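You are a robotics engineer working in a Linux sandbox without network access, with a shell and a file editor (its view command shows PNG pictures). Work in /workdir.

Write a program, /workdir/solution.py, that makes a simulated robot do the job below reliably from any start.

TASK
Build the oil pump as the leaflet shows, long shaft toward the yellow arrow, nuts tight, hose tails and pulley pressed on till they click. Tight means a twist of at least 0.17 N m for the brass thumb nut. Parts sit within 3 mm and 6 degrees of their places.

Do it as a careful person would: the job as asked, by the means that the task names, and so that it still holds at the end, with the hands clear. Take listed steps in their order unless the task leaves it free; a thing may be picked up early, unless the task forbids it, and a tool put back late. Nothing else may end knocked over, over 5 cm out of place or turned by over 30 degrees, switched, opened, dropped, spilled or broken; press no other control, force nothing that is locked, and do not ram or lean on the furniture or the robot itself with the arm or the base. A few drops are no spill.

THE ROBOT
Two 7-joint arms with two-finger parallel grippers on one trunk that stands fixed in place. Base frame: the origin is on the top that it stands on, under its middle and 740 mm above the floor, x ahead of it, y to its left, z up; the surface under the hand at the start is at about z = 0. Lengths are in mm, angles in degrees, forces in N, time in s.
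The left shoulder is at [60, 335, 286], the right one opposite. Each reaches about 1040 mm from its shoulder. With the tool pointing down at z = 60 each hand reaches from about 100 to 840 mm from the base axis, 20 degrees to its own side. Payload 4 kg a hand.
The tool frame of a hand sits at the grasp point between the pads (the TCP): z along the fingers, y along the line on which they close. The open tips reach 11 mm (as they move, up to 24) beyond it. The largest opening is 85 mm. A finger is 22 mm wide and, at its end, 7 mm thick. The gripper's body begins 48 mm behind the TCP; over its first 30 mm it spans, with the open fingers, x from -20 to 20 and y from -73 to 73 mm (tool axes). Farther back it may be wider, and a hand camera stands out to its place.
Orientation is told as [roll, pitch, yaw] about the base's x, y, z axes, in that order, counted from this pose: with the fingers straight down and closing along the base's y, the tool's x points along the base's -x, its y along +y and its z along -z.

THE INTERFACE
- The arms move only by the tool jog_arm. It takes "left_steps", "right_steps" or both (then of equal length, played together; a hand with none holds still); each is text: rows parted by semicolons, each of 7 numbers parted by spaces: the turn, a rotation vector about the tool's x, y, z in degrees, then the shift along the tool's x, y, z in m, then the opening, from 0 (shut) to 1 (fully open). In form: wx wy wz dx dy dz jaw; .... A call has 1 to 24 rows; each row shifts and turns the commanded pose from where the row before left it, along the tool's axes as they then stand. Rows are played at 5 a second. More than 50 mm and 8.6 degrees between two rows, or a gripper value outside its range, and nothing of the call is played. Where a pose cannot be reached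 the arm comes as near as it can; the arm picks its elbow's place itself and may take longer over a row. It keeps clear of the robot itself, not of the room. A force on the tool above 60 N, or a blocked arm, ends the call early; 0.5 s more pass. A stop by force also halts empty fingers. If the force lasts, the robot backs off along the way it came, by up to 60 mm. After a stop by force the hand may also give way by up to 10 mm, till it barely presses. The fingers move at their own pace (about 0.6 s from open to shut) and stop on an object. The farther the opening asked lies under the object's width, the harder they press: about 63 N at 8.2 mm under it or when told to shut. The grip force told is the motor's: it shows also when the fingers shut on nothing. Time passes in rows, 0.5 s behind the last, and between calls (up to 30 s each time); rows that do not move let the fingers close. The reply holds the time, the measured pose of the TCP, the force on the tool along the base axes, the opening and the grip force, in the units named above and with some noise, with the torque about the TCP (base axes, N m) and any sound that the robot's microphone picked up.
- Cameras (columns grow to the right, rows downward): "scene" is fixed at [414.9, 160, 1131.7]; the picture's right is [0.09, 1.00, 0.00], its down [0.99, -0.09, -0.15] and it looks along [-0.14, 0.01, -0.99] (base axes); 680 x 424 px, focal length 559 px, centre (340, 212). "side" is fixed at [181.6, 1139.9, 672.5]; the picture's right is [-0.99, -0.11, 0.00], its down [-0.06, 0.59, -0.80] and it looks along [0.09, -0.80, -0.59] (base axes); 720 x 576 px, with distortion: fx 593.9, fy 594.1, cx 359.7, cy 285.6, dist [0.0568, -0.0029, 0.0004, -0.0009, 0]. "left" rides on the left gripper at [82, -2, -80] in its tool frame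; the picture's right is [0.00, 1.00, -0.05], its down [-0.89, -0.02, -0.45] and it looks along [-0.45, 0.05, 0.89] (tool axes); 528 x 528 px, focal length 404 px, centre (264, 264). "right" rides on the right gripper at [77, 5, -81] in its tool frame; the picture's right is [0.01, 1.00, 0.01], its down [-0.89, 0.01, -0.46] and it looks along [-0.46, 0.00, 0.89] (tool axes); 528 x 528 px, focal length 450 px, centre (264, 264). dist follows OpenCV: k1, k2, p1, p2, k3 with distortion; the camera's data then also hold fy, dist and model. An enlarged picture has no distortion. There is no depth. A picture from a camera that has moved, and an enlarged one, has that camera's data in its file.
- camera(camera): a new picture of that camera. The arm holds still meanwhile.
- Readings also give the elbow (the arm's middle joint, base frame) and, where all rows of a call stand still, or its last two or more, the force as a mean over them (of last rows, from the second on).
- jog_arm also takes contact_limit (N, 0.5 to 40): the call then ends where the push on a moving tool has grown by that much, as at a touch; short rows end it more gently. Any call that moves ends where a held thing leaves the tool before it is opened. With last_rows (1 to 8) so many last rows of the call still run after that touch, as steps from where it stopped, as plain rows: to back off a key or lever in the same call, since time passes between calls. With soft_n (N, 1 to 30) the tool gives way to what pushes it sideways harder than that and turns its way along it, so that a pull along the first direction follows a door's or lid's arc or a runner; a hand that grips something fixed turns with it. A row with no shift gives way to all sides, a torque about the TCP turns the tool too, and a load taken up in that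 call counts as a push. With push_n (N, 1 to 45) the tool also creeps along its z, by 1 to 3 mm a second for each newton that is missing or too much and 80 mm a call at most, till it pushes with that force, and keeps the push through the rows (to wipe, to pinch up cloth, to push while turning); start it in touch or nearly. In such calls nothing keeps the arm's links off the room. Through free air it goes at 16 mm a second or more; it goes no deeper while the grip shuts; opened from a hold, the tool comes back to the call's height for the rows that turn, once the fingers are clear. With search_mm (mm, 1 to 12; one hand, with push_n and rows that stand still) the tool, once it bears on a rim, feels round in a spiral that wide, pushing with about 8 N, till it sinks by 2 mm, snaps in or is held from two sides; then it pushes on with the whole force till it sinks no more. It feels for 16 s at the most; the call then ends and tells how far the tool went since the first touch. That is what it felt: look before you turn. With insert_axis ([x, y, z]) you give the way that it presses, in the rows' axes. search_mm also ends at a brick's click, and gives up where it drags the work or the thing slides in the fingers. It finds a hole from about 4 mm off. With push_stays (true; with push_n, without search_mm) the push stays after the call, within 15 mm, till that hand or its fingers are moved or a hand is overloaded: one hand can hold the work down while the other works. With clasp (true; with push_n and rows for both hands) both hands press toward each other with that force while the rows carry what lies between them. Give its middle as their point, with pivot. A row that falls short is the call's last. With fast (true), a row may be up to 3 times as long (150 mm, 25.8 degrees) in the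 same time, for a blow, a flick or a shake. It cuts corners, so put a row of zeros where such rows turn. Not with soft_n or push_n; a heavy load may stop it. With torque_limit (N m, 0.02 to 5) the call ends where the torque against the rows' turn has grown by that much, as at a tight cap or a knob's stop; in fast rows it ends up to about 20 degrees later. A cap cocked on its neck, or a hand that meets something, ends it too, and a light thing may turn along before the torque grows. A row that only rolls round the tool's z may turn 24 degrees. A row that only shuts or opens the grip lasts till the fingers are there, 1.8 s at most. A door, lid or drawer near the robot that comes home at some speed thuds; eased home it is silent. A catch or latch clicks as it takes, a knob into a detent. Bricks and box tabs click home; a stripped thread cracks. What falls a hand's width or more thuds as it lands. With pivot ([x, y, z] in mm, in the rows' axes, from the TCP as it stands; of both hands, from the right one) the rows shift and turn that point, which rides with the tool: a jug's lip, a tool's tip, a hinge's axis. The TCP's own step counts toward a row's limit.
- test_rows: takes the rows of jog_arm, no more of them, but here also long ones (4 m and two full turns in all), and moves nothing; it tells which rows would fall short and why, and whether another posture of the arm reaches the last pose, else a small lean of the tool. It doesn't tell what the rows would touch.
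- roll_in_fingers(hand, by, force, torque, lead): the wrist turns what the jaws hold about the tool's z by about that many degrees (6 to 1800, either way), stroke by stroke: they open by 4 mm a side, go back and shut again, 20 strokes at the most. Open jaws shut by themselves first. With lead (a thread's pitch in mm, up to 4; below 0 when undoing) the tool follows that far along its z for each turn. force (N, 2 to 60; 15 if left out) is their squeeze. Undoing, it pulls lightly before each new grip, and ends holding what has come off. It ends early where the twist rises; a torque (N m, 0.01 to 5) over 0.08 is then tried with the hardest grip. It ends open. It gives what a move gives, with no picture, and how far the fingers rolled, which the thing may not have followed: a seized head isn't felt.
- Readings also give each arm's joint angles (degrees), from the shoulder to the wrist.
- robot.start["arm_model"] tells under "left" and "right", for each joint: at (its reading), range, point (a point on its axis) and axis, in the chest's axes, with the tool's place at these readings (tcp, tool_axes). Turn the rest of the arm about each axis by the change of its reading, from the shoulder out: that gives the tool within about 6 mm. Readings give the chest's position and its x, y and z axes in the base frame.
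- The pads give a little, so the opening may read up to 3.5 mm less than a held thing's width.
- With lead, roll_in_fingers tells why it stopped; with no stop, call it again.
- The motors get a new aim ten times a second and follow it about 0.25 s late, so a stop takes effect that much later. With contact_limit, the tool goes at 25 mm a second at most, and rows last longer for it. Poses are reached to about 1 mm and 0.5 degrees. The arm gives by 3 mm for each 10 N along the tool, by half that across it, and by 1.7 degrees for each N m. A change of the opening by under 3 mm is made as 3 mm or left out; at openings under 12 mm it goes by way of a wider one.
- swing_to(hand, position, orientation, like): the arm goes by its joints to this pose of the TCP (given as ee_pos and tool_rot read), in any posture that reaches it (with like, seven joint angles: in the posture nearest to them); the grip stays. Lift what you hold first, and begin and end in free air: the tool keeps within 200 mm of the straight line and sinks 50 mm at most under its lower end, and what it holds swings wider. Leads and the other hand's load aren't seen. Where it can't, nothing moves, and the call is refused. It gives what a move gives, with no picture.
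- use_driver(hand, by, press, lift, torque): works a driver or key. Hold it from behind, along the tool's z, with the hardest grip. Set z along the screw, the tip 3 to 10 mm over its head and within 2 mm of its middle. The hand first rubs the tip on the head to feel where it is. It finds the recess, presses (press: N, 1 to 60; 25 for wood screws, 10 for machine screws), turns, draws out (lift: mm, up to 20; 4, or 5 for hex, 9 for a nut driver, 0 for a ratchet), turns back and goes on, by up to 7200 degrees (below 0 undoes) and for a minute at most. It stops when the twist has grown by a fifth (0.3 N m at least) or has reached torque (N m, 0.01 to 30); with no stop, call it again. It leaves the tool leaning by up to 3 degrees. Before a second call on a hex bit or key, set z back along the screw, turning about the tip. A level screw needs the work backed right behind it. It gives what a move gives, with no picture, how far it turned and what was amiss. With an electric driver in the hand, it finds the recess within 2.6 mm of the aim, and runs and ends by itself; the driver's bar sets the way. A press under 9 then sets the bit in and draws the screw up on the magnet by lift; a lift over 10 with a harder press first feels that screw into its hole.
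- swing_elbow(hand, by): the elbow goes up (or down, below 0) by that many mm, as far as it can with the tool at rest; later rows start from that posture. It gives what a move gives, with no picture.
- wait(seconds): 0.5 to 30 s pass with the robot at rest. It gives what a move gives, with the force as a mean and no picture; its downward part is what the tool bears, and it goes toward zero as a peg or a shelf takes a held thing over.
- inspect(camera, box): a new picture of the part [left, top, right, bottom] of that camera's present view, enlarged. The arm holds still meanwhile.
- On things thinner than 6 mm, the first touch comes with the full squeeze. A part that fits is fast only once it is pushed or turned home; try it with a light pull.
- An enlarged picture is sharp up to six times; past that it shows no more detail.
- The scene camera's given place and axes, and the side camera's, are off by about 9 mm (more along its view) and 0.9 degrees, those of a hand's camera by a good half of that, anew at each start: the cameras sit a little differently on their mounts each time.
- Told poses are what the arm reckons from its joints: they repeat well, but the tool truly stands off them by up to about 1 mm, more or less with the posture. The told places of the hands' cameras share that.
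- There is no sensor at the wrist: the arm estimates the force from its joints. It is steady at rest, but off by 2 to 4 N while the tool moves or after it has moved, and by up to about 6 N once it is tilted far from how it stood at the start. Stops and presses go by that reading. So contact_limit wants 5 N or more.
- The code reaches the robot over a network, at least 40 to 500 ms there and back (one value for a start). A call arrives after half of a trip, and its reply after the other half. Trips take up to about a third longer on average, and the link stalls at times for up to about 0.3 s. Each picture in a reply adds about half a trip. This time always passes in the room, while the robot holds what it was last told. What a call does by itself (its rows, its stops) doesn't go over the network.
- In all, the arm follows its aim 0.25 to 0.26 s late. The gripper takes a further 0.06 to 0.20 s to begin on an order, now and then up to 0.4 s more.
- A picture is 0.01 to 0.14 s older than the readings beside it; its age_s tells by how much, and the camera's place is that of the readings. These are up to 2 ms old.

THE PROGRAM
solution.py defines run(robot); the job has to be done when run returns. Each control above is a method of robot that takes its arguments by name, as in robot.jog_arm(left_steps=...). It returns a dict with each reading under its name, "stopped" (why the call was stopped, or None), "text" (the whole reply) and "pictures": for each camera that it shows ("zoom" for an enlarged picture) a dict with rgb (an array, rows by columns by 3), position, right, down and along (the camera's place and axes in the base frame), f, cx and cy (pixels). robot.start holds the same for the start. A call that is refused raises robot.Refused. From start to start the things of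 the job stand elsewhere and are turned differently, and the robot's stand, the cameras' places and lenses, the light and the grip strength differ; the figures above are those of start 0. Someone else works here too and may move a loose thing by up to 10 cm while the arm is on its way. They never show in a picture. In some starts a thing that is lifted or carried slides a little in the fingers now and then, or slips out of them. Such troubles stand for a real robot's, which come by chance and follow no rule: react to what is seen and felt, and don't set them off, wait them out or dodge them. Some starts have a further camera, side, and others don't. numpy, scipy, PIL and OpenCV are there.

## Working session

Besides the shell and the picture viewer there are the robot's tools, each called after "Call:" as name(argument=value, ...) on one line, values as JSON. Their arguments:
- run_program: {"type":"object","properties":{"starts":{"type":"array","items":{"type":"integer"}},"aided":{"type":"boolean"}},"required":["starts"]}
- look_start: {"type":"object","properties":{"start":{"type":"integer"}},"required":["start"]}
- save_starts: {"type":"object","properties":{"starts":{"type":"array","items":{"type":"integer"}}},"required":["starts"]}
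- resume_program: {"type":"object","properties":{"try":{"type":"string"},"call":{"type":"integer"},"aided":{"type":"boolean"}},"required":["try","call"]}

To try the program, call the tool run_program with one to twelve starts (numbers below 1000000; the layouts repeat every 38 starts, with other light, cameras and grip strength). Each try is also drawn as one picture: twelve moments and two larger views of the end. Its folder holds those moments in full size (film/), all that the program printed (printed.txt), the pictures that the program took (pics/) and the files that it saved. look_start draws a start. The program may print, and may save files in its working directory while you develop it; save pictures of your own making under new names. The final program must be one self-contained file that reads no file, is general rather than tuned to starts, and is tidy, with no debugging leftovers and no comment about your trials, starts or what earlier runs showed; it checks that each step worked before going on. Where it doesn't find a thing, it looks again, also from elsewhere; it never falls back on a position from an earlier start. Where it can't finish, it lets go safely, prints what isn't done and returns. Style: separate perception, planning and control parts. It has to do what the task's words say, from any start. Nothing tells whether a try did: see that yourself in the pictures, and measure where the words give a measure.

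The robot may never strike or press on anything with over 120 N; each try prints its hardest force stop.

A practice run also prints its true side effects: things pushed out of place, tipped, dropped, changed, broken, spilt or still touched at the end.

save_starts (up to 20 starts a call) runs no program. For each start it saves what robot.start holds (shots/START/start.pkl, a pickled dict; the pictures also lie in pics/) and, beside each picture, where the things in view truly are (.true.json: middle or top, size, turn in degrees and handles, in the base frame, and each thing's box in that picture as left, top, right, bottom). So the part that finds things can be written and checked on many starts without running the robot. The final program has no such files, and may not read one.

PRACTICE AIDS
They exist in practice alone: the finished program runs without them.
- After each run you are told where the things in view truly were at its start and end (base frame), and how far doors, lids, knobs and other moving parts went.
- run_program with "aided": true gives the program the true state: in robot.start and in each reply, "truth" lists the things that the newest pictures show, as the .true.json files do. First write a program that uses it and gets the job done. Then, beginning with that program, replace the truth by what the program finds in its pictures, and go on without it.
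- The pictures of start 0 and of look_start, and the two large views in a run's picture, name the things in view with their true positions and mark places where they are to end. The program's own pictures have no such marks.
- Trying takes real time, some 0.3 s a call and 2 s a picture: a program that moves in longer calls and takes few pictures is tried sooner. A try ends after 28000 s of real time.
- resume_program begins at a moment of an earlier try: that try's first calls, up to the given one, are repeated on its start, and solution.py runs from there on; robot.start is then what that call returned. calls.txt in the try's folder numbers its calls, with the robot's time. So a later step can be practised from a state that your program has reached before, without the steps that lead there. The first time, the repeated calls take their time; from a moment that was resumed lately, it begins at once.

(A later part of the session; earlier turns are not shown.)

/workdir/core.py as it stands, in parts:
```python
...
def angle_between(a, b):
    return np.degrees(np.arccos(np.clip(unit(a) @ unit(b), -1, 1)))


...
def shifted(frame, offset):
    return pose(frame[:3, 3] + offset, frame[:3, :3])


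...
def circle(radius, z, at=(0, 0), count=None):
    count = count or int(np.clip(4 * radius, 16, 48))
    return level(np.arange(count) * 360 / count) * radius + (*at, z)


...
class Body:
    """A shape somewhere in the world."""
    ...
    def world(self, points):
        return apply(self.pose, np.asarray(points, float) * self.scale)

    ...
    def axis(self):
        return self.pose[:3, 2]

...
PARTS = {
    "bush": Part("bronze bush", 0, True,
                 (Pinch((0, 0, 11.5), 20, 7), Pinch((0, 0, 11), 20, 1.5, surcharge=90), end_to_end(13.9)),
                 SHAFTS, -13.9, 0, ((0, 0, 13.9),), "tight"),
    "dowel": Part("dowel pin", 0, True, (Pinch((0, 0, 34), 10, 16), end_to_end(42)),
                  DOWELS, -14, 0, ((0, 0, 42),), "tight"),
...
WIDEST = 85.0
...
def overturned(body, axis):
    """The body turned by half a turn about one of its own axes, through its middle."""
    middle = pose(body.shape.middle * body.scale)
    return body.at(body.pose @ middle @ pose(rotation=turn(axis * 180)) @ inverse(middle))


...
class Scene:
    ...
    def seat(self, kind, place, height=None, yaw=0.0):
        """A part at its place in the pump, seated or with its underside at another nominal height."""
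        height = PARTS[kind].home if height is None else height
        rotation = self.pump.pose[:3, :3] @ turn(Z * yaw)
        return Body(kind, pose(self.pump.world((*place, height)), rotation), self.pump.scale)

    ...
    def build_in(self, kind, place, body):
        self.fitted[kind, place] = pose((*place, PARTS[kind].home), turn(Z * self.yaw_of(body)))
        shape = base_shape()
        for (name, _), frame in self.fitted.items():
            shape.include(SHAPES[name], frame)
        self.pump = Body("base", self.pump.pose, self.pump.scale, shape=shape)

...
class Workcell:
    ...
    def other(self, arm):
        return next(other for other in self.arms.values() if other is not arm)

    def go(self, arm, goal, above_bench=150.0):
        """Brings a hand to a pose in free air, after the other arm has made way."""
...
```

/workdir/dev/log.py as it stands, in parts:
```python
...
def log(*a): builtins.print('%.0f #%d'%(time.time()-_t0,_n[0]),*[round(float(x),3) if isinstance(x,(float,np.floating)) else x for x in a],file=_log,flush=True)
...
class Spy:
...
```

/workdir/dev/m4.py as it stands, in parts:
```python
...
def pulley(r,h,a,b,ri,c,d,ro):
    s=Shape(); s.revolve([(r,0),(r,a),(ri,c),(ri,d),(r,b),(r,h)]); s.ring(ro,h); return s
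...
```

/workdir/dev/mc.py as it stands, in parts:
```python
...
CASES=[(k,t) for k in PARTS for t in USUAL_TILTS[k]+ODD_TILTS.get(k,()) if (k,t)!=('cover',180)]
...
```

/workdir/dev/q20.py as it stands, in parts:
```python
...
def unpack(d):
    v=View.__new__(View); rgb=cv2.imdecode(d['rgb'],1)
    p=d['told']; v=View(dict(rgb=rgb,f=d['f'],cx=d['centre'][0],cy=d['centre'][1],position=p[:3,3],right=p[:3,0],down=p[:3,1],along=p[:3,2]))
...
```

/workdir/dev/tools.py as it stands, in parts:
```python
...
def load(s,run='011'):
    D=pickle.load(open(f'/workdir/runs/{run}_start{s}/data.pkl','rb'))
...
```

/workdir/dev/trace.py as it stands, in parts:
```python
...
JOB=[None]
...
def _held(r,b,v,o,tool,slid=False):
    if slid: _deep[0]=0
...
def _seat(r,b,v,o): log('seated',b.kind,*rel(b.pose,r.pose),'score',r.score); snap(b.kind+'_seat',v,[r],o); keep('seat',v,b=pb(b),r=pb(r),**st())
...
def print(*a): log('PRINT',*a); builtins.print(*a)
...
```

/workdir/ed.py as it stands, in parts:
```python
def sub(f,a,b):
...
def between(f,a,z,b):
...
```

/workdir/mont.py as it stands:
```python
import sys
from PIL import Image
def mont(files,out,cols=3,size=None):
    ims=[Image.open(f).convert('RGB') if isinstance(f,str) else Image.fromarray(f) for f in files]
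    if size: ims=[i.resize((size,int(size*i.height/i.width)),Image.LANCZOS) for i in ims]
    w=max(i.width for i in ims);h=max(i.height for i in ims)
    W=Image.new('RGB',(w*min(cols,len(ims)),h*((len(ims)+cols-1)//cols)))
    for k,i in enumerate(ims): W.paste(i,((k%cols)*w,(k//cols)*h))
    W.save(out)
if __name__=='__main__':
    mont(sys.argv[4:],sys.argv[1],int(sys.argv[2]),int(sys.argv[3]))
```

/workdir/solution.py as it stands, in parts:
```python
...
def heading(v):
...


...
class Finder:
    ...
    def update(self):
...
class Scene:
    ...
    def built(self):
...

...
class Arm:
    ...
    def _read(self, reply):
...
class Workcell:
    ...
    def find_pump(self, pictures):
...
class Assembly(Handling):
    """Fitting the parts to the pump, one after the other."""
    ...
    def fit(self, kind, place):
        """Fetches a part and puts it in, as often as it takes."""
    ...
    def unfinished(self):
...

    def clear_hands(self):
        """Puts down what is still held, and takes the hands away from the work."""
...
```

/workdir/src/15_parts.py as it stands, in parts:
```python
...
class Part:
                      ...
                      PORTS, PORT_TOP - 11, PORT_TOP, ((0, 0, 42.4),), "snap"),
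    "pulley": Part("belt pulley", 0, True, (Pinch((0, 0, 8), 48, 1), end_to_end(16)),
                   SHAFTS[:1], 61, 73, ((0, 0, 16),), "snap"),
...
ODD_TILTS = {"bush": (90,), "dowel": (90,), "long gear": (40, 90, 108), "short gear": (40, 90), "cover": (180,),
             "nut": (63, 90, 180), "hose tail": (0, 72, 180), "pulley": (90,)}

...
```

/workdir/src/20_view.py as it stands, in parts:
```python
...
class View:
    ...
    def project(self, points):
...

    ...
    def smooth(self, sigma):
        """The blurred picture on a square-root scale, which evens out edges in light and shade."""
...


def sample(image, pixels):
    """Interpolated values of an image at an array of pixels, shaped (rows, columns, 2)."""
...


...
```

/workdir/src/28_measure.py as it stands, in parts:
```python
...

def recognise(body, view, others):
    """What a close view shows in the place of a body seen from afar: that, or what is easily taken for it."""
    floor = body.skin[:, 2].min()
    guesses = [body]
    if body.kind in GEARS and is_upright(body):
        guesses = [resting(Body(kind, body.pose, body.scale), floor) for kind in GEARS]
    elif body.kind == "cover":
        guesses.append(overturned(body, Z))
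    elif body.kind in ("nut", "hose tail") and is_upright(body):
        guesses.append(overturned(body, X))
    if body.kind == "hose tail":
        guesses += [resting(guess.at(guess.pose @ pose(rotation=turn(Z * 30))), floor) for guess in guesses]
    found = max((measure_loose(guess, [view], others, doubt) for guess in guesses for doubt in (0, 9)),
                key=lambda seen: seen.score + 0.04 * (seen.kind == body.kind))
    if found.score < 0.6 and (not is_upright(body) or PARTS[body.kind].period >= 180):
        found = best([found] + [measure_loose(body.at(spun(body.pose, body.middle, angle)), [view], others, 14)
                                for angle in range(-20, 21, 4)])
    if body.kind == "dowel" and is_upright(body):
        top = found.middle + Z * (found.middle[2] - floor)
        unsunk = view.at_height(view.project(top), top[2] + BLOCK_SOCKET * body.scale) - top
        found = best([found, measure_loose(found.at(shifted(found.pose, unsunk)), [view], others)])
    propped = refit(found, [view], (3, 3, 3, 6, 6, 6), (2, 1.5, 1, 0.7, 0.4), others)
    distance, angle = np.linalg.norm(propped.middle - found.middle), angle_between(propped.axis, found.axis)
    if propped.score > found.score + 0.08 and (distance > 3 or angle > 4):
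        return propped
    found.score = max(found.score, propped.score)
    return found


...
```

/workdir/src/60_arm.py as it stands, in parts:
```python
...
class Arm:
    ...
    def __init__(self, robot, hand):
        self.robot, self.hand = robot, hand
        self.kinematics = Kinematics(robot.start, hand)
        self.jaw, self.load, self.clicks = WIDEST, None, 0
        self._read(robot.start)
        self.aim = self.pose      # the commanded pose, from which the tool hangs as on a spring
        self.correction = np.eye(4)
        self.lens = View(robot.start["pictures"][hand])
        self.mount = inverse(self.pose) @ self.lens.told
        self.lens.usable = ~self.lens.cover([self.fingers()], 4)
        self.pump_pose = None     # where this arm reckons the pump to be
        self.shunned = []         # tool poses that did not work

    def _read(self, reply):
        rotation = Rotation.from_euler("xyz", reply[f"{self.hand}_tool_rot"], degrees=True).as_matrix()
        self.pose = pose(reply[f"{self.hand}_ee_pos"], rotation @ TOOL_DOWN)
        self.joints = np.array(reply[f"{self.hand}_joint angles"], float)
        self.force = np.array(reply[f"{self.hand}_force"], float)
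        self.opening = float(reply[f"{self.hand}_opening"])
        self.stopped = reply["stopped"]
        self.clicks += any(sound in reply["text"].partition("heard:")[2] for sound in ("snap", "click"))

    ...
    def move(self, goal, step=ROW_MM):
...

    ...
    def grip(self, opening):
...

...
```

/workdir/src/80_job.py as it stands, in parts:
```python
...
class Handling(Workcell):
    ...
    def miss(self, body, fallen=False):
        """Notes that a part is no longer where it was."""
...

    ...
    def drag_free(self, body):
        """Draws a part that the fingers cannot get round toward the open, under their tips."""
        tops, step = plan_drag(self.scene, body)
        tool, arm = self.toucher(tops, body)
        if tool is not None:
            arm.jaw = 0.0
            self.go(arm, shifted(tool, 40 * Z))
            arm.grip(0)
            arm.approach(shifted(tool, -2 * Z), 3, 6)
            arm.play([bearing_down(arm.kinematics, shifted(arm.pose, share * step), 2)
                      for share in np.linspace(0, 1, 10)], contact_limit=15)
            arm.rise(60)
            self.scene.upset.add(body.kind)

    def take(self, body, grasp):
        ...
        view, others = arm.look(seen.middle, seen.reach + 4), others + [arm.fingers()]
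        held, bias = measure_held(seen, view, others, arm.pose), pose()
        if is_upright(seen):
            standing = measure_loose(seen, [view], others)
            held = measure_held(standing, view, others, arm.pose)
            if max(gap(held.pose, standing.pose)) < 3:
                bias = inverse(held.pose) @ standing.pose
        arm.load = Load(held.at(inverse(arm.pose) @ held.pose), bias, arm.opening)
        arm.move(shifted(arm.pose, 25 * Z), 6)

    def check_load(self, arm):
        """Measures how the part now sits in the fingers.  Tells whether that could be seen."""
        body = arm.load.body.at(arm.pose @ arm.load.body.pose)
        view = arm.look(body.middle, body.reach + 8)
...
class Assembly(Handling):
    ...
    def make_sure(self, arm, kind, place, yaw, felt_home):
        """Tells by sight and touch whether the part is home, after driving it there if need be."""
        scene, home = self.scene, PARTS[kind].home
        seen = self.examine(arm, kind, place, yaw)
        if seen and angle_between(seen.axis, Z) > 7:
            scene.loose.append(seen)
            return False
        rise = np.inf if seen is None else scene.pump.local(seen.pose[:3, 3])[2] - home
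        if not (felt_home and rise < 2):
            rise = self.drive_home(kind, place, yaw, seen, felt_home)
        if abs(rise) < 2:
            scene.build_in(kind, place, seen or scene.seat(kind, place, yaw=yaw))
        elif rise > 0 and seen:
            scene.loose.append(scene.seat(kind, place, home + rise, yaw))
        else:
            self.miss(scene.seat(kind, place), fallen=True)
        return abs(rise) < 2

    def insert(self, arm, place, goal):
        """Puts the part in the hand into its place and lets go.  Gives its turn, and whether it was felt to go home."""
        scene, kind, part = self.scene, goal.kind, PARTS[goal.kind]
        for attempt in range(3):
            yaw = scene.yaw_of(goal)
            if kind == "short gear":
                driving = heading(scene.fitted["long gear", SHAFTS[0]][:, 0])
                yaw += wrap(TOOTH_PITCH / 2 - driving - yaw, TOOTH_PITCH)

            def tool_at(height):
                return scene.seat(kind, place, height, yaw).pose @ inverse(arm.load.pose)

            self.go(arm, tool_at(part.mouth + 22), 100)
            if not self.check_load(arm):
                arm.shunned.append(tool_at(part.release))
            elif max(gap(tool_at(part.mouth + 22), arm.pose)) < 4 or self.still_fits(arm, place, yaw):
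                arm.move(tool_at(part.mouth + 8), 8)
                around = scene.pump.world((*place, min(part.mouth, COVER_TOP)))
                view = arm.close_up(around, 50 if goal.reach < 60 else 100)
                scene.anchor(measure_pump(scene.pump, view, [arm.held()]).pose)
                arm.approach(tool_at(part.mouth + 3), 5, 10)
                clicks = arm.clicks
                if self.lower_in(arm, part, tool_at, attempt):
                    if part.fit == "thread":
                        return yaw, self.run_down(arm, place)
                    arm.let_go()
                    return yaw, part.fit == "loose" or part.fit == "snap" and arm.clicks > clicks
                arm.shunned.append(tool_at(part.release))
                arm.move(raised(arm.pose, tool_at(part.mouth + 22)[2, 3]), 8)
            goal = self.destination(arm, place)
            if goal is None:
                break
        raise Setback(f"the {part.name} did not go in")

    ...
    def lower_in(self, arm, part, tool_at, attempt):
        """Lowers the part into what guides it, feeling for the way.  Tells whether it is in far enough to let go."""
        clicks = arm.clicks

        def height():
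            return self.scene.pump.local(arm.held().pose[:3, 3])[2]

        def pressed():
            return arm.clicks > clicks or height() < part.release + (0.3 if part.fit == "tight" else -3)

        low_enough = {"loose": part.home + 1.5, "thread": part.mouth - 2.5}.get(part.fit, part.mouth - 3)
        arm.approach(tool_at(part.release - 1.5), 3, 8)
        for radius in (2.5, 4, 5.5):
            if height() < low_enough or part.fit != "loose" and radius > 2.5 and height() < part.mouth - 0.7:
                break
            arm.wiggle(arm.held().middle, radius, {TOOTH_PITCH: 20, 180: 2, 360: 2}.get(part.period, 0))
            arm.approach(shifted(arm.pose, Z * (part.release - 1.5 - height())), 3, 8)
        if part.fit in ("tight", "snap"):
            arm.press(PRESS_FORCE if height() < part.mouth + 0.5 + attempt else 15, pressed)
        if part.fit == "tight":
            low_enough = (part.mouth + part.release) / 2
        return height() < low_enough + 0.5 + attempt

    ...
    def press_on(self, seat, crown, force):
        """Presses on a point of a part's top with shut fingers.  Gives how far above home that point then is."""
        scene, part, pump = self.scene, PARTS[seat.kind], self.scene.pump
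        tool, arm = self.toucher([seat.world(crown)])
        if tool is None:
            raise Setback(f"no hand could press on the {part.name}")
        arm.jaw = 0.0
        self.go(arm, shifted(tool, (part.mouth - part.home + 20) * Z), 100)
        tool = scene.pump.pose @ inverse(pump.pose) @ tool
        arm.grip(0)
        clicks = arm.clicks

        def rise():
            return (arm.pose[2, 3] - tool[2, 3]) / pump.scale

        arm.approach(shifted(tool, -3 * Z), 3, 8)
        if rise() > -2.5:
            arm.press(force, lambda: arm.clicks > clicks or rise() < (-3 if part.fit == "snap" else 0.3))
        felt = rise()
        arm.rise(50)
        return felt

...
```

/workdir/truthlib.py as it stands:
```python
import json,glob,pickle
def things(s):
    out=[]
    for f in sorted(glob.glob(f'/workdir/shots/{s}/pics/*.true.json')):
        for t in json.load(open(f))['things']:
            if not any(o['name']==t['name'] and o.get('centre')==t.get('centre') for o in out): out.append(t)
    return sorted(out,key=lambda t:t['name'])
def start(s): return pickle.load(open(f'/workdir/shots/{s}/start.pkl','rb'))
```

View /workdir/v/a.png

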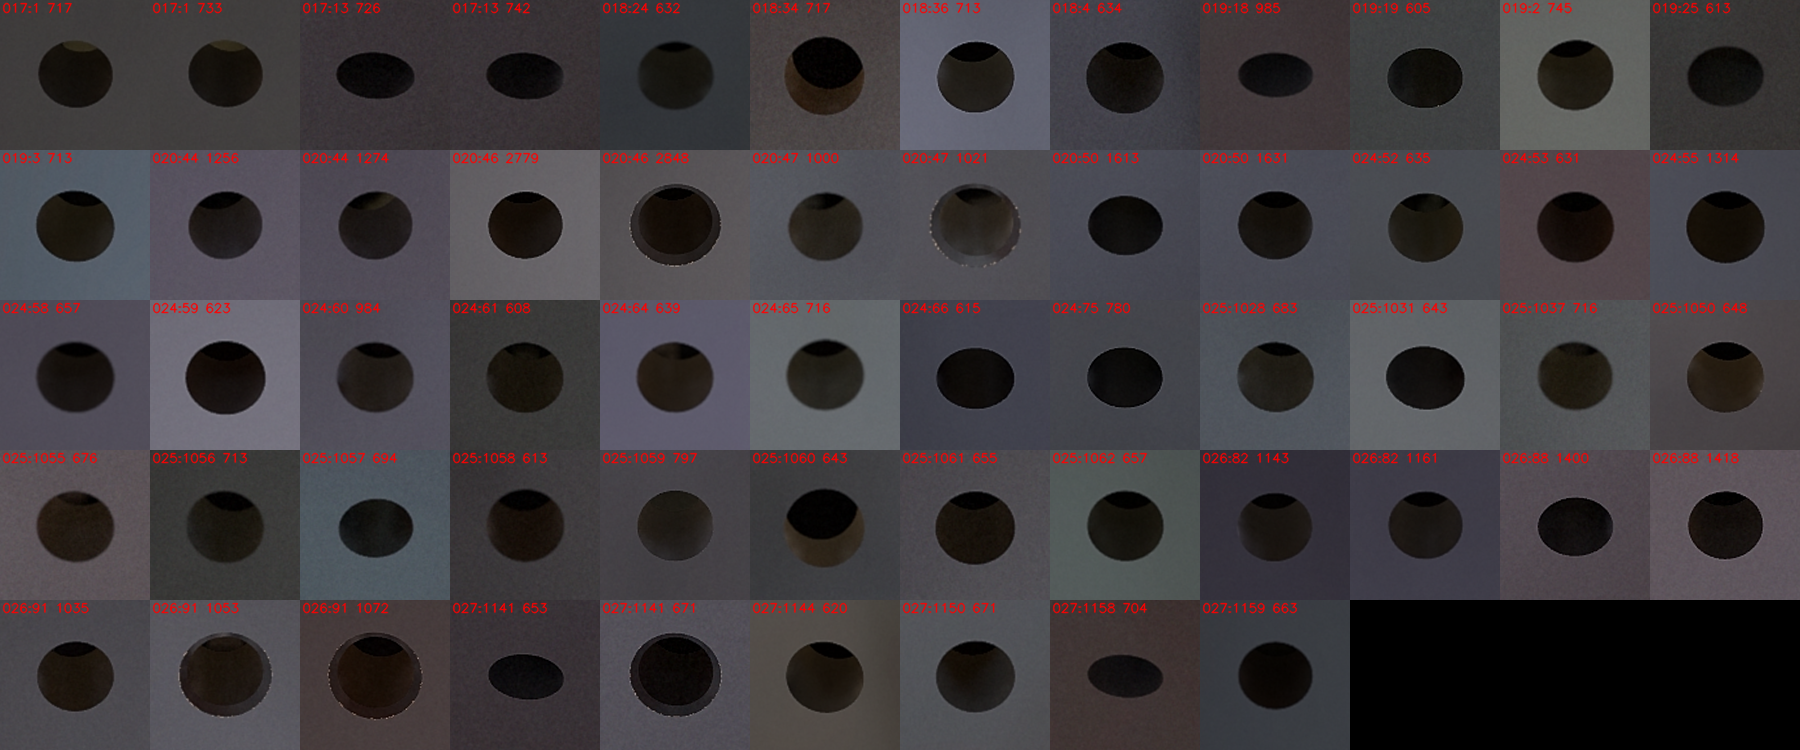

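```bash
cd /workdir/dev; export OMP_NUM_THREADS=1; cat > q21.py <<'EOF'
from q20 import *
np.set_printoptions(precision=2,suppress=True,linewidth=200)
rows=[]
for f in sorted(glob.glob('/workdir/runs/0[12]*/k*_loose.pkl')+glob.glob('/workdir/runs/0[12]*/k*_seat.pkl')+glob.glob('/workdir/runs/02*/k*_held.pkl')):
    d=pickle.load(open(f,'rb'))
    if d['r'][0]!='pulley': continue
    b=Body(*d['r']); v=unpack(d['view'])
    if b.axis@(v.eye-b.middle)<0: b=overturned(b,X)
    def ring(r): return sample(v.smooth(1.0),v.project(b.world(circle(r,16,count=36)))[None])[0].astype(float).sum(-1)
    o=ring(5.7)
    rows.append((np.median(abs(ring(4.65)/o-1)),f.split('runs/')[1],round(angle_between(b.axis,v.eye-b.middle)),round(b.score,2),np.array([np.median(abs(ring(r)/o-1)) for r in np.arange(4,5.3,0.15)])))
rows.sort(key=lambda r:-r[0])
print(len(rows))
for r in rows[:32]: print('%.3f'%r[0],*r[1:])
EOF
python3 q21.py; grep -h "recognise cover" ../runs/*/log.txt | awk '{print $(NF-2)}' | sort -n | tail -5; sed -n 40,110p ../src/20_view.py
```

```text
184
0.398 020_start46/k2852_held.pkl 41 0.69 [0.49 0.48 0.45 0.43 0.41 0.38 0.35 0.28 0.13]
0.394 026_start91/k1076_held.pkl 39 0.76 [0.44 0.41 0.4  0.4  0.39 0.39 0.34 0.25 0.1 ]
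0.385 026_start91/k1057_held.pkl 40 0.75 [0.49 0.45 0.43 0.42 0.39 0.38 0.33 0.23 0.1 ]
0.379 027_start1141/k671_loose.pkl 23 0.87 [0.52 0.46 0.4  0.39 0.39 0.36 0.33 0.26 0.13]
0.350 020_start46/k2848_loose.pkl 25 0.84 [0.43 0.39 0.38 0.37 0.36 0.33 0.3  0.22 0.12]
0.324 026_start91/k1053_loose.pkl 24 0.84 [0.41 0.4  0.39 0.38 0.34 0.3  0.26 0.18 0.08]
0.318 027_start1141/k678_held.pkl 41 0.71 [0.42 0.36 0.34 0.33 0.32 0.31 0.29 0.19 0.08]
0.308 027_start1141/k675_held.pkl 41 0.71 [0.43 0.37 0.34 0.33 0.31 0.3  0.25 0.19 0.07]
0.298 026_start91/k1079_held.pkl 39 0.74 [0.42 0.38 0.34 0.33 0.3  0.28 0.27 0.18 0.07]
0.279 026_start91/k1094_seat.pkl 27 0.72 [0.26 0.27 0.27 0.27 0.28 0.27 0.25 0.2  0.12]
0.271 026_start91/k1072_loose.pkl 22 0.85 [0.38 0.36 0.33 0.3  0.27 0.27 0.26 0.2  0.08]
0.270 020_start47/k1030_held.pkl 39 0.75 [0.32 0.31 0.29 0.29 0.27 0.26 0.23 0.17 0.08]
0.265 020_start46/k2859_held.pkl 41 0.74 [0.44 0.33 0.28 0.27 0.27 0.26 0.25 0.2  0.1 ]
0.264 027_start1141/k695_seat.pkl 30 0.78 [0.29 0.28 0.28 0.28 0.27 0.25 0.23 0.16 0.1 ]
0.259 020_start47/k1025_held.pkl 39 0.72 [0.27 0.25 0.26 0.26 0.26 0.25 0.22 0.17 0.07]
0.256 020_start46/k2875_seat.pkl 30 0.74 [0.28 0.27 0.26 0.26 0.26 0.25 0.23 0.18 0.11]
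0.204 020_start47/k1021_loose.pkl 22 0.79 [0.22 0.2  0.2  0.2  0.2  0.2  0.17 0.12 0.06]
0.171 020_start47/k1046_seat.pkl 27 0.71 [0.21 0.21 0.21 0.2  0.18 0.15 0.12 0.1  0.06]
0.034 025_start1061/k679_seat.pkl 28 0.42 [0.26 0.21 0.15 0.09 0.05 0.02 0.01 0.01 0.01]
0.031 024_start59/k627_held.pkl 38 0.82 [0.42 0.31 0.15 0.04 0.03 0.03 0.03 0.02 0.02]
0.027 024_start60/k1003_seat.pkl 29 0.57 [0.24 0.2  0.15 0.09 0.04 0.01 0.01 0.   0.  ]
0.027 025_start1055/k694_seat.pkl 29 0.64 [0.23 0.19 0.13 0.08 0.04 0.02 0.01 0.01 0.  ]
0.026 027_start1159/k683_seat.pkl 29 0.75 [0.34 0.27 0.18 0.09 0.04 0.01 0.   0.   0.  ]
0.024 019_start25/k633_seat.pkl 38 0.82 [0.32 0.25 0.17 0.09 0.04 0.01 0.01 0.01 0.  ]
0.023 025_start1057/k714_seat.pkl 38 0.75 [0.29 0.24 0.16 0.08 0.03 0.01 0.   0.   0.  ]
0.023 024_start58/k678_seat.pkl 29 0.76 [0.27 0.22 0.14 0.08 0.03 0.01 0.   0.   0.  ]
0.022 024_start65/k733_seat.pkl 29 0.76 [0.25 0.2  0.13 0.07 0.03 0.01 0.   0.   0.  ]
0.021 017_start13/k759_seat.pkl 50 0.64 [0.29 0.21 0.14 0.08 0.03 0.01 0.01 0.01 0.  ]
0.020 019_start19/k622_seat.pkl 38 0.66 [0.33 0.28 0.2  0.1  0.04 0.01 0.   0.   0.  ]
0.017 018_start4/k634_loose.pkl 23 0.85 [0.29 0.23 0.11 0.03 0.02 0.01 0.01 0.01 0.01]
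0.017 027_start1158/k724_seat.pkl 54 0.63 [0.28 0.2  0.12 0.06 0.03 0.01 0.01 0.01 0.  ]
0.017 025_start1037/k734_seat.pkl 31 0.72 [0.23 0.18 0.12 0.06 0.03 0.01 0.   0.   0.  ]
0.007
0.007
0.008
0.01
3.936
            flat = flat * (1 + self.radial * np.minimum((flat ** 2).sum(-1, keepdims=True), 1.0))
        return self.centre + self.f * flat

    def rays(self, pixels):
        flat = (np.asarray(pixels, float) - self.centre) / self.f
        return np.concatenate([flat, np.ones_like(flat[..., :1])], -1) @ self.pose[:3, :3].T

    def around(self, pixel, radius):
        """The mask of a disc."""
        blank = np.zeros(self.usable.shape, np.uint8)
        return cv2.circle(blank, np.rint(pixel).astype(int).tolist(), int(radius), 1, -1).astype(bool)

    def at_height(self, pixels, z):
        """The points at height z that these pixels show."""
        rays = self.rays(pixels)
        return self.eye + rays * (z - self.eye[2]) / np.minimum(rays[..., 2:], -1e-3)

    def pixels_per_mm(self, point):
        return self.f / max((np.asarray(point) - self.eye) @ self.pose[:3, 2], 1.0)

    def shows(self, pixels, margin=1):
        """Which pixels lie inside the picture and are not covered by the robot."""
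        rows, columns = self.usable.shape
        u, v = pixels[..., 0], pixels[..., 1]
        inside = (u >= margin) & (v >= margin) & (u <= columns - 1 - margin) & (v <= rows - 1 - margin)
        return inside & self.usable[np.clip(v + 0.5, 0, rows - 1).astype(int),
                                    np.clip(u + 0.5, 0, columns - 1).astype(int)]

    def cover(self, bodies, margin=0.0):
        """The mask of the pixels that these bodies, grown by a margin in mm, cover."""
        mask = np.zeros(self.usable.shape, np.uint8)
        for body in bodies:
            pixels = np.clip(self.project(body.skin), -2e4, 2e4)
            stroke = round(2 * margin * min(self.pixels_per_mm(body.middle), 40))
            for corners in np.split(np.rint(pixels).astype(np.int32), body.shape.rims[1:]):
                hull = cv2.convexHull(corners)
                cv2.fillConvexPoly(mask, hull, 1)
                if stroke:
                    cv2.polylines(mask, [hull], True, 1, stroke)
        return mask.astype(bool)

    def hide_spheres(self, centres, radii):
        for centre, radius in zip(centres, radii):
            if (centre - self.eye) @ self.pose[:3, 2] > 2 * radius:
                self.usable = self.usable & ~self.around(self.project(centre), radius * self.pixels_per_mm(centre))

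    def smooth(self, sigma):
        """The blurred picture on a square-root scale, which evens out edges in light and shade."""
        if sigma not in self._smooth:
            self._smooth = dict(list(self._smooth.items())[-1:])      # keeps two at a time
            self._smooth[sigma] = cv2.GaussianBlur(16 * np.sqrt(self.rgb.astype(np.float32) + 8), (0, 0), sigma)
        return self._smooth[sigma]


def sample(image, pixels):
    """Interpolated values of an image at an array of pixels, shaped (rows, columns, 2)."""
    return cv2.remap(image, pixels.astype(np.float32), None, cv2.INTER_LINEAR, borderMode=cv2.BORDER_REPLICATE)


def stitched(wide, tiles):
    """A wide view at twice its size, sharpened with enlarged views from the same place."""
    view = copy.copy(wide)
    view.rgb = cv2.resize(wide.rgb, None, fx=2, fy=2, interpolation=cv2.INTER_CUBIC)
    view.f, view.centre = 2 * wide.f, 2 * wide.centre + 0.5
    view.usable, view._smooth = np.ones(view.rgb.shape[:2], bool), {}
    size = view.usable.shape[::-1]
    total, weights = np.float32(0.01) * view.rgb, np.float32(0.01)
    for tile in tiles:
        corners = np.float32(list(itertools.product(*((0, side) for side in tile.usable.shape[::-1]))))
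        warp = cv2.getPerspectiveTransform(corners, np.float32(view.project(view.eye + 1e4 * tile.rays(corners))))
        rim = np.minimum(depth_in(np.pad(tile.usable[1:-1, 1:-1], 1)) / 12, 1)
```

```bash
cd /workdir; python3 - <<'EOF'
from ed import *
sub('src/15_parts.py','"pulley": Part("belt pulley", 0, True,','"pulley": Part("belt pulley", 0, False,')
sub('src/15_parts.py','"pulley": (90,)}','"pulley": (90, 180)}')
sub('src/28_measure.py','''def recognise(body, view, others):
''','''def oriented(pulley, view):
    """The pulley the way round that the view shows: its bore has a chamfer on the underside alone."""
    sight = view.eye - pulley.middle
    facing = pulley if pulley.axis @ sight > 0 else overturned(pulley, X)
    if angle_between(facing.axis, sight) > 72:
        return pulley
    rings = facing.world([circle(radius, 16, count=36) for radius in (4.65, 5.7)])
    chamfer, face = sample(view.smooth(1.0), view.project(rings)).sum(-1)
    return overturned(facing, X) if np.median(abs(chamfer / face - 1)) > 0.1 else facing


def recognise(body, view, others):
''')
sub('src/28_measure.py','''    if propped.score > found.score + 0.08 and (distance > 3 or angle > 4):
        return propped
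    found.score = max(found.score, propped.score)
    return found
''','''    if propped.score > found.score + 0.08 and (distance > 3 or angle > 4):
        found = propped
    found.score = max(found.score, propped.score)
    return oriented(found, view) if found.kind == "pulley" else found
''')
EOF
cat ed.py; cat dev/mc.py; cat build.py
```

```text
def sub(f,a,b):
    f='/workdir/'+f; s=open(f).read(); assert s.count(a)==1,(f,s.count(a),a); open(f,'w').write(s.replace(a,b))
def between(f,a,z,b):
    f='/workdir/'+f; s=open(f).read(); assert s.count(a)==1,(f,s.count(a),a); i=s.index(a); j=s.index(z,i+1) if z else len(s); open(f,'w').write(s[:i]+b+s[j:])
# Monte Carlo of planning after a drop
from fake import *
from multiprocessing import Pool
RUNS=['019_start%d'%s for s in(2,3,18,19,25)]+['018_start%d'%s for s in(4,24,34,36)]
CASES=[(k,t) for k in PARTS for t in USUAL_TILTS[k]+ODD_TILTS.get(k,()) if (k,t)!=('cover',180)]
def setup(seed):
    rng=np.random.default_rng(seed); run=RUNS[rng.integers(len(RUNS))]; kind,tilt=CASES[seed%len(CASES)]
    n=max(num(f) for f in glob.glob(f'/workdir/runs/{run}/s[0-9]*_{kind.replace(" ","")}.pkl')); c=restore(run,n); sc=c.scene
    for a in c.arms.values(): a.shunned=[]
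    import os
    if 'SCALE' in os.environ: sc.pump.scale=float(os.environ['SCALE'])
    own=[b for b in sc.loose if b.kind==kind]; sc.loose=[b for b in sc.loose if b.kind!=kind]; src=own[0].middle if own else sc.pump.middle
    while seed>=1000 and SHAPES[kind].reach<60:
        p=sc.pump.world((rng.choice([-1,1])*rng.uniform(65,100),rng.uniform(-52,52),0)); b=Body(kind,pose(p,turn(Z*rng.uniform(0,360))@turn(Y*tilt)),sc.pump.scale)
        b=resting(b.at(shifted(b.pose,p-b.middle)),sc.bench+6*b.scale); r=min(o.clearance(b.at(shifted(b.pose,2*Z))) for o in sc.bodies())
        if r>.5: sc.loose.append(b); return c,b,run,tilt,r
    while True:
        p=src+rng.uniform(0,.8)*(sc.pump.middle-src)+rng.normal(0,60,3)
        b=resting(Body(kind,pose(p,turn(Z*rng.uniform(0,360))@turn(Y*tilt)@turn(Z*30*(kind=='hose tail')*0)),sc.pump.scale),sc.bench)
        def room(b): return min(o.clearance(b.at(shifted(b.pose,Z))) for o in sc.bodies())
        if room(b)>0.5 and sc.relief.bare[sc.relief.grid.index(b.middle)]: break
    if rng.random()<.7:
        o=min(sc.bodies(),key=lambda o:o.distance(b.middle[None])[0]); d=unit((o.middle-b.middle)*(1,1,0))
        for _ in range(150):
            r=room(b)
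            if r<1.2: break
            b=b.at(shifted(b.pose,d*max(.7,r*.7)))
    sc.loose.append(b); return c,b,run,tilt,room(b)
def one(seed):
    t=time.process_time(); c,b,run,tilt,r=setup(seed); kind=b.kind; sc=c.scene; place=PARTS[kind].places[-1]
    near=min(sc.bodies(b),key=lambda o:o.clearance(b.at(shifted(b.pose,Z)))); s='%d %s %s %d %s by %s %.0f:'%(seed,run[9:],kind,tilt,b.middle[:2].round(),near.kind,r)
    def drag(body):
        top,step=plan_drag(sc,body); tool,arm=c.toucher(top,body)
        if tool is not None: sc.loose.append(body.at(shifted(body.pose,step*.5)))
    c.drag_free=drag
    for i in range(7):
        try: body,g=c.choose(kind,place)
        except Setback:
            if not any(x.kind==kind for x in sc.loose): s+=' STUCK'; break
            s+=' drag'; continue
        if g.direct: s+=' seat(%.0f)'%g.cost; break
        sc.loose.remove(body); P=GraspPlanner(sc,c.ready_arms,g.body,place); goal=P.destination(g.arm,g.body,g.tool,g.width,P.bench_goals)[1]
        s+=' w%.0f>%.0f(%.0f)'%(g.width,angle_between(goal.axis,Z),g.cost); sc.loose.append(goal)
    else: s+=' LOOP'
    return s+' %.0fs'%(time.process_time()-t)
if __name__=='__main__':
    for o in Pool(2).imap(one,eval(sys.argv[1])): print(o,flush=True)
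import glob,sys
src=''.join(open(f).read() for f in sorted(glob.glob('/workdir/src/*.py')))
src=src.rstrip()+'\n'
open('/workdir/core.py','w').write(src)
if len(sys.argv)>1:
    extra=''.join('\n\n'+open(f).read() for f in sys.argv[1:] if f!='final')
    open('/workdir/solution.py','w').write(src+extra)
```

```bash
cd /workdir; grep -n "clicks" src/*.py dev/fake.py; python3 - <<'EOF'
from ed import *
A='src/60_arm.py'; J='src/80_job.py'
sub(A,'self.jaw, self.load, self.clicks = WIDEST, None, 0\n','self.jaw, self.load = WIDEST, None\n        self.clicked = False      # since a part was last taken\n')
sub(A,'self.clicks += any(','self.clicked |= any(')
sub(J,'''        arm.move(shifted(arm.pose, 25 * Z), 6)
''','''        try:
            arm.move(shifted(arm.pose, 25 * Z), 6)
        finally:
            arm.clicked = self.other(arm).clicked = False
''')
sub(J,'''                clicks = arm.clicks
                if self.lower_in''','''                if self.lower_in''')
sub(J,'part.fit == "snap" and arm.clicks > clicks','part.fit == "snap" and arm.clicked')
sub(J,'''to let go."""
        clicks = arm.clicks

''','''to let go."""
''')
sub(J,'return arm.clicks > clicks or height()','return arm.clicked or height()')
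sub(J,'''        arm.grip(0)
        clicks = arm.clicks
''','''        arm.grip(0)
''')
sub(J,'lambda: arm.clicks > clicks or rise()','lambda: arm.clicked or rise()')
between(J,'        if abs(rise) < 2:\n            scene.build_in','    def insert(','''        clicked = PARTS[kind].fit != "snap" or any(each.clicked for each in self.arms.values())
        if abs(rise) < 2 and clicked:
            scene.build_in(kind, place, seen or scene.seat(kind, place, yaw=yaw))
        elif abs(rise) < 2 or rise > 0 and seen:
            scene.loose.append(scene.seat(kind, place, home + rise, yaw))
        else:
            self.miss(scene.seat(kind, place), fallen=True)
        return (kind, place) in scene.fitted

''')
sub(J,'Tells by sight and touch whether','Tells by sight, touch and sound whether')
EOF
python3 build.py; cd dev; export OMP_NUM_THREADS=1; python3 - <<'EOF'
from mc import *
print(len(CASES),[i for i,c in enumerate(CASES) if c[0]=='pulley'])
EOF
```

```text
src/60_arm.py:35:        self.jaw, self.load, self.clicks = WIDEST, None, 0
src/60_arm.py:52:        self.clicks += any(sound in reply["text"].partition("heard:")[2] for sound in ("snap", "click"))
src/80_job.py:224:                clicks = arm.clicks
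src/80_job.py:229:                    return yaw, part.fit == "loose" or part.fit == "snap" and arm.clicks > clicks
src/80_job.py:246:        clicks = arm.clicks
src/80_job.py:252:            return arm.clicks > clicks or height() < part.release + (0.3 if part.fit == "tight" else -3)
src/80_job.py:339:        clicks = arm.clicks
src/80_job.py:346:            arm.press(force, lambda: arm.clicks > clicks or rise() < (-3 if part.fit == "snap" else 0.3))
24 [21, 22, 23]
```

```bash
cd /workdir; python3 - <<'EOF'
from ed import *
A='src/60_arm.py'; J='src/80_job.py'
sub(J,'''        try:
            arm.move(shifted(arm.pose, 25 * Z), 6)
        finally:
            arm.clicked = self.other(arm).clicked = False
''','''        arm.move(shifted(arm.pose, 25 * Z), 6)
''')
sub(J,'''        scene, kind, part = self.scene, goal.kind, PARTS[goal.kind]
''','''        scene, kind, part = self.scene, goal.kind, PARTS[goal.kind]
        arm.clicked = self.other(arm).clicked = False
''')
sub(A,'# since a part was last taken','# whether the part in work was heard to click')
EOF
python3 build.py; cd dev; export OMP_NUM_THREADS=1; time timeout 560 python3 mc.py '[24*k+23 for k in range(16)]+[24*k+23 for k in range(42,48)]+[24*k+22 for k in range(6)]'
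```

```text
23 2 pulley 180 [329.  99.] by base -1: w46>90(190) seat(92) 40s
47 2 pulley 180 [322. 157.] by base -1: w46>90(178) seat(92) 38s
71 36 pulley 180 [303. 138.] by base -1: w46>90(185) seat(75) 40s
95 25 pulley 180 [364. -36.] by base -1: w46>90(189) seat(89) 37s
119 19 pulley 180 [ 376. -472.] by block -1: w45>90(185) seat(85) 16s
143 36 pulley 180 [449.  28.] by base -1: w46>90(174) seat(80) 58s
167 24 pulley 180 [364. 106.] by base -1: w46>90(284) seat(117) 36s
191 2 pulley 180 [350.  18.] by base -1: w46>90(436) w46>90(94) seat(76) 66s
215 34 pulley 180 [613. 165.] by base -1: w48>90(160) seat(81) 54s
239 34 pulley 180 [637.  74.] by base -1: w48>90(180) seat(79) 48s
263 34 pulley 180 [587.  79.] by base -1: w48>90(378) seat(95) 47s
287 36 pulley 180 [326. 136.] by base -1: w46>90(183) seat(75) 41s
311 19 pulley 180 [ 407. -334.] by base -1: w45>90(175) seat(85) 25s
335 3 pulley 180 [368. -12.] by base -1: w47>90(206) seat(95) 48s
359 25 pulley 180 [ 273. -347.] by block -1: w46>90(192) seat(89) 21s
383 18 pulley 180 [ 727. -167.] by block -1: w45>90(213) seat(94) 35s
1031 36 pulley 180 [303. -69.] by base 1: drag drag w46>90(284) seat(75) 55s
1055 25 pulley 180 [284. -28.] by base 2: w46>90(427) w46>90(92) seat(74) 40s
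1079 2 pulley 180 [ 278. -114.] by base 2: drag w46>180(932) w46>90(166) seat(79) 65s
1103 19 pulley 180 [ 326. -311.] by base 2: drag w45>90(323) seat(85) 26s
1127 3 pulley 180 [281.  11.] by base 2: w47>90(405) seat(110) 29s
1151 24 pulley 180 [275.  -8.] by base 2: w46>90(377) seat(93) 24s
22 24 pulley 90 [352.  56.] by base -0: w15>90(217) seat(75) 18s
46 25 pulley 90 [ 193. -308.] by block -0: seat(94) 3s
70 4 pulley 90 [377. -49.] by base -0: w46>90(143) seat(85) 21s
94 2 pulley 90 [301.  93.] by base -0: seat(132) 26s
118 19 pulley 90 [ 413. -266.] by base -0: w45>90(117) seat(81) 15s
real	9m20.023s
user	0m0.403s
sys	0m0.099s
```

```bash
cd /workdir; ls dev; cat dev/fake.py; cat dev/resume.py 2>/dev/null; ls runs | sed 's/_start.*//' | uniq -c | tail -12; sed -n 655,672p runs/027_start1141/calls.txt | cut -c1-140
```

```text
audit.py
b1.py
b2.py
b3.py
basic.py
collect.py
collect2.py
collect3.py
d1.py
d2.py
d3.py
d4.py
d5.py
d6.py
d7.py
d8.py
exp1.py
exp2.py
exp3.py
f_base.pkl
f_new.pkl
f_new2.pkl
fake.py
h1.py
h2.py
h3.py
h4.py
h5.py
h6.py
jq.py
log.py
m1.py
m2.py
m3.py
m4.py
m5.py
m6.py
mc.py
p1.py
p2.py
p3.py
poses.pkl
q1.py
q10.py
q11.py
q12.py
q13.py
q14.py
q15.py
q16.py
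q17.py
q18.py
q19.py
q2.py
q20.py
q21.py
q3.py
q4.py
q5.py
q6.py
q7.py
q8.py
q9.py
r1.py
s1.py
s2.py
servo.py
servo2.py
servo3.py
stress.py
t1.py
t2.py
t3.py
t4.py
t5.out
t5.py
t5b.out
t6.pkl
t6.py
t7.py
t8.py
tools.py
trace.py
w1.py
w2.py
w3.py
w4.py
w5.py
w6.py
w7.py
w8.py
# kinematic stand-in: exercises planning code offline
import sys; sys.path.insert(0,'/workdir'); sys.path.insert(0,'/workdir/dev')
from tools import *
from truthlib import *
class R0:
    Refused=KeyError
    def __init__(s,n): s.start=start(n)
if __name__=='__main__':
  for n in range(38):
    t=time.time(); c=Workcell(R0(n))
    try: c.find_pump()
    except AttributeError: print(n,'needs look'); continue
    o=[]
    for a in c.arms.values():
        tp=touch_pose(c.scene,a.kinematics,8.)
        ps=calibration_poses(c.scene,a.kinematics)
        o.append((None if tp is None else round(angle_between(tp[:3,2],-Z)),[(round(float(reach_cost(a.kinematics,p)),0),round(c.scene.crowding(a.kinematics,a.kinematics.posture(p)))) for p in ps]))
    print(n,c.scene.pump.pose[:2,3],o,round(time.time()-t,1))
def staged(s):
    c=Assembly(R0(s)); scene,V,T,D=load(s); c.scene=scene; scene.loose=T
    for v in V:
        bare,top=bare_bench(v,scene.relief.likely_bench(scene.bench)); scene.relief.widen(v,top,scene.bench); scene.relief.carve(v,bare|v.cover([scene.pump]+T,12)&v.usable,scene.bench,2)
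    for a in c.arms.values(): a.pump_pose=scene.pump.pose
    c.search=lambda *a:None; c.V=V
    return c
def B(t): return Body(t[0],t[1],t[2],t[3])
def put_state(c,S):
    sc=c.scene=Scene(B(S['pump']),[a.kinematics.shoulder for a in c.arms.values()]) if c.scene is None else c.scene
    sc.pump=B(S['pump']); sc.loose=[B(t) for t in S['loose']]; sc.upset=set(S['upset']); sc.fitted={}
    for (k,p),f in S['fitted'].items(): sc.build_in(k,p,sc.seat(k,p,yaw=heading(f[:,0])))
def restore(run,n):
    """the job as it was at the last part begun at or before call n"""
    d=f'/workdir/runs/{run}/'; r=R0.__new__(R0); r.start=pickle.load(open(d+'start.pkl','rb')); c=Assembly(r)
    f=[f for f in sorted(glob.glob(d+'s[0-9]*.pkl'),key=num) if num(f)<=n][-1]; S=pickle.load(open(f,'rb'))
    if 'centre' in S: c.scene=Scene(Body('base',S['centre'],.96),[a.kinematics.shoulder for a in c.arms.values()])
    else:
        for a in c.arms.values(): a.move=lambda *x:None; a.look=lambda a=a:a.lens
        c.find_pump(r.start['pictures'])
    put_state(c,S); c.scene.relief.height=S['height'].astype(float); c.scene.relief.bench=S['bench']
    for h,v in S['arms'].items(): vars(c.arms[h]).update(v); c.arms[h].aim=c.arms[h].pose
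    c.last_used=c.arms[S['last']]; c.search=lambda *a:None
    return c
def num(f): return int(f.split('/')[-1][1:].split('_')[0])
def kept(run,tag): return [(num(f),pickle.load(open(f,'rb'))) for f in sorted(glob.glob(f'/workdir/runs/{run}/k*_{tag}.pkl'),key=num)]
      1 013
      4 014
      2 015
      2 016
      4 017
      4 018
      8 019
      4 020
     12 024
     12 025
      6 026
     12 027
655 1636.8 s jog_arm
656 1638.8 s jog_arm
657 1639.1 s inspect
658 1641.3 s jog_arm
659 1644.0 s jog_arm
660 1645.0 s jog_arm
661 1647.0 s jog_arm
662 1650.4 s swing_to
663 1651.9 s jog_arm
664 1653.2 s wait
665 1653.5 s inspect
666 1654.0 s inspect
667 1654.5 s inspect
668 1654.9 s inspect
669 1655.3 s camera
670 1661.0 s jog_arm
671 1661.5 s inspect
672 1664.1 s jog_arm
```

```bash
cd /workdir; cat dev/r1.py | head -20; cat > dev/mkresume.py <<'EOF'
# mkresume.py RUN N [only] -> dev/resume.py : continues RUN from the part begun at call N
import sys,glob,base64,zlib,pickle
run,n=sys.argv[1],int(sys.argv[2]); d=f'/workdir/runs/{run}/'
S=pickle.load(open(glob.glob(d+'s%03d_*.pkl'%n)[0],'rb')); st=pickle.load(open(d+'start.pkl','rb'))
blob=base64.b85encode(zlib.compress(pickle.dumps((S,st)))).decode()
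open('/workdir/dev/resume.py','w').write('import base64,zlib\n_S,_ST=pickle.loads(zlib.decompress(base64.b85decode(%r)))\nLOST=%s\n'%(blob,sys.argv[3] if len(sys.argv)>3 else None)+'''
def run(robot):
    try:
        now=robot.start; robot=Spy(robot); robot.start=_ST; pickle.dump(_ST,open('start.pkl','wb')); job=JOB[0]=Assembly(robot); S=_S
        for a in job.arms.values(): a.move=lambda *x:None; a.look=lambda a=a:a.lens
        job.find_pump(_ST['pictures']); sc=job.scene
        sc.pump=Body(*S['pump']); sc.loose=[Body(*t) for t in S['loose']]; sc.upset=set(S['upset'])
        for (k,p),f in S['fitted'].items(): sc.build_in(k,p,sc.seat(k,p,yaw=heading(f[:,0])))
        sc.relief.height=S['height'].astype(float); sc.relief.bench=S['bench']
        for h,v in S['arms'].items():
            a=job.arms[h]; del a.move,a.look; vars(a).update(v); a._read(now); a.aim=a.pose
        job.last_used=job.arms[S['last']]
        if LOST:
            job.last_used=job.arms[LOST[2]]; sc.loose=[b for b in sc.loose if b.kind!=LOST[0]]; sc.upset.add(LOST[0]); job.last_seen[LOST[0]]=np.array(LOST[1],float)
        try:
            for kind,part in PARTS.items():
                for place in part.places:
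                    if (kind,place) not in sc.fitted: job.fit(kind,place)
            print('The oil pump is built.')
        except (Setback,robot.Refused) as e: print('Stopped:',e,len(job.unfinished()))
        job.clear_hands()
    except Exception: log(traceback.format_exc()); builtins.print('CRASH')
''')
EOF
python3 dev/mkresume.py 027_start1141 648 "('pulley',(275,77,130),'right')"; python3 build.py dev/log.py dev/trace.py dev/resume.py; ls -la solution.py
```

```text
from fake import *
from mont import mont
# relief at saved watch moments: RUN:n ...
ims=[]
for a in sys.argv[1:]:
    run,n=a.split(':'); n=int(n); c=restore(run,n); W=[d for k,d in kept(run,'watch') if k<=n]
    H=W[-1]['height'].astype(float) if W and n<9999 else c.scene.relief.height
    im=cv2.applyColorMap((H/2).astype(np.uint8),cv2.COLORMAP_JET)[...,::-1].copy(); im[H==0]=200
    b=c.scene.relief.bench; im[b&~morph(b,cv2.MORPH_ERODE,1)]=0
    g=c.scene.relief.grid
    for p in [c.scene.pump.middle,(60,335),(60,-335),(0,0)]: i,j=g.index(np.array(p)); im[i-1:i+2,j-1:j+2]=255
    ims.append(cv2.resize(im[::-1,::-1],None,fx=3,fy=3,interpolation=cv2.INTER_NEAREST))
mont(ims,'/workdir/v/a.png',2)
-rw-r--r-- 1 agent agent 3543021 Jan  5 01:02 solution.py
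```

Call:
resume_program(try="027_start1141", call=660)

```text
start 1141: the program ran to its end; ended at 1801 s after 59 calls; force stops 0; side effects: none; picture: runs/028_start1141/film.png
truly, at the start (base frame, mm): gear case middle [518.0, 339.0, 5.0], turned 137.0 degrees; pump cover middle [189.0, 490.0, 8.0], turned 35.0 degrees; long shaft gear middle [265.0, -326.0, 36.0], turned 128.0 degrees; short shaft gear middle [380.0, -342.0, 17.0], turned -168.0 degrees; bronze bush middle [153.0, -259.0, 2.0], turned -65.0 degrees; dowel pin middle [345.0, -171.0, 21.0], turned -88.0 degrees; bronze bush middle [211.0, -201.0, 2.0], turned -2.0 degrees; dowel pin middle [349.0, -213.0, 21.0], turned -42.0 degrees; hose tail middle [183.0, 35.0, 3.0], turned -59.0 degrees; hose tail middle [461.0, -129.0, 3.0], turned 90.0 degrees; brass thumb nut middle [422.0, 84.0, 5.0], turned -144.0 degrees; brass thumb nut middle [253.0, 160.0, 5.0], turned -177.0 degrees; brass thumb nut middle [208.0, 156.0, 5.0], turned -131.0 degrees; brass thumb nut middle [377.0, 380.0, 5.0], turned -5.0 degrees; belt pulley middle [151.0, -86.0, 3.0], turned 58.0 degrees; jerrycan cap middle [534.0, -462.0, 186.0], turned -111.0 degrees
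truly, at the end (base frame, mm): gear case middle [320.0, 99.0, 37.0], turned 84.0 degrees; pump cover middle [319.0, 99.0, 59.0], turned -96.0 degrees; long shaft gear middle [321.0, 116.0, 56.0], turned 169.0 degrees; short shaft gear middle [318.0, 82.0, 37.0], turned -163.0 degrees; bronze bush middle [318.0, 82.0, 21.0], turned -153.0 degrees; dowel pin middle [325.0, 148.0, 34.0], turned 11.0 degrees; bronze bush middle [321.0, 116.0, 21.0], turned -6.0 degrees; dowel pin middle [315.0, 50.0, 34.0], turned -108.0 degrees; hose tail middle [289.0, 102.0, 69.0], turned -141.0 degrees; hose tail middle [349.0, 96.0, 69.0], turned 54.0 degrees; brass thumb nut middle [293.0, 149.0, 66.0], turned 50.0 degrees; brass thumb nut middle [283.0, 56.0, 66.0], turned 31.0 degrees; brass thumb nut middle [356.0, 143.0, 66.0], turned -127.0 degrees; brass thumb nut middle [347.0, 49.0, 66.0], turned -144.0 degrees; belt pulley middle [321.0, 116.0, 93.0], turned -88.0 degrees; jerrycan cap middle [534.0, -462.0, 186.0], turned -111.0 degrees
Trying again: the belt pulley had been mistaken.
The oil pump is built.
```

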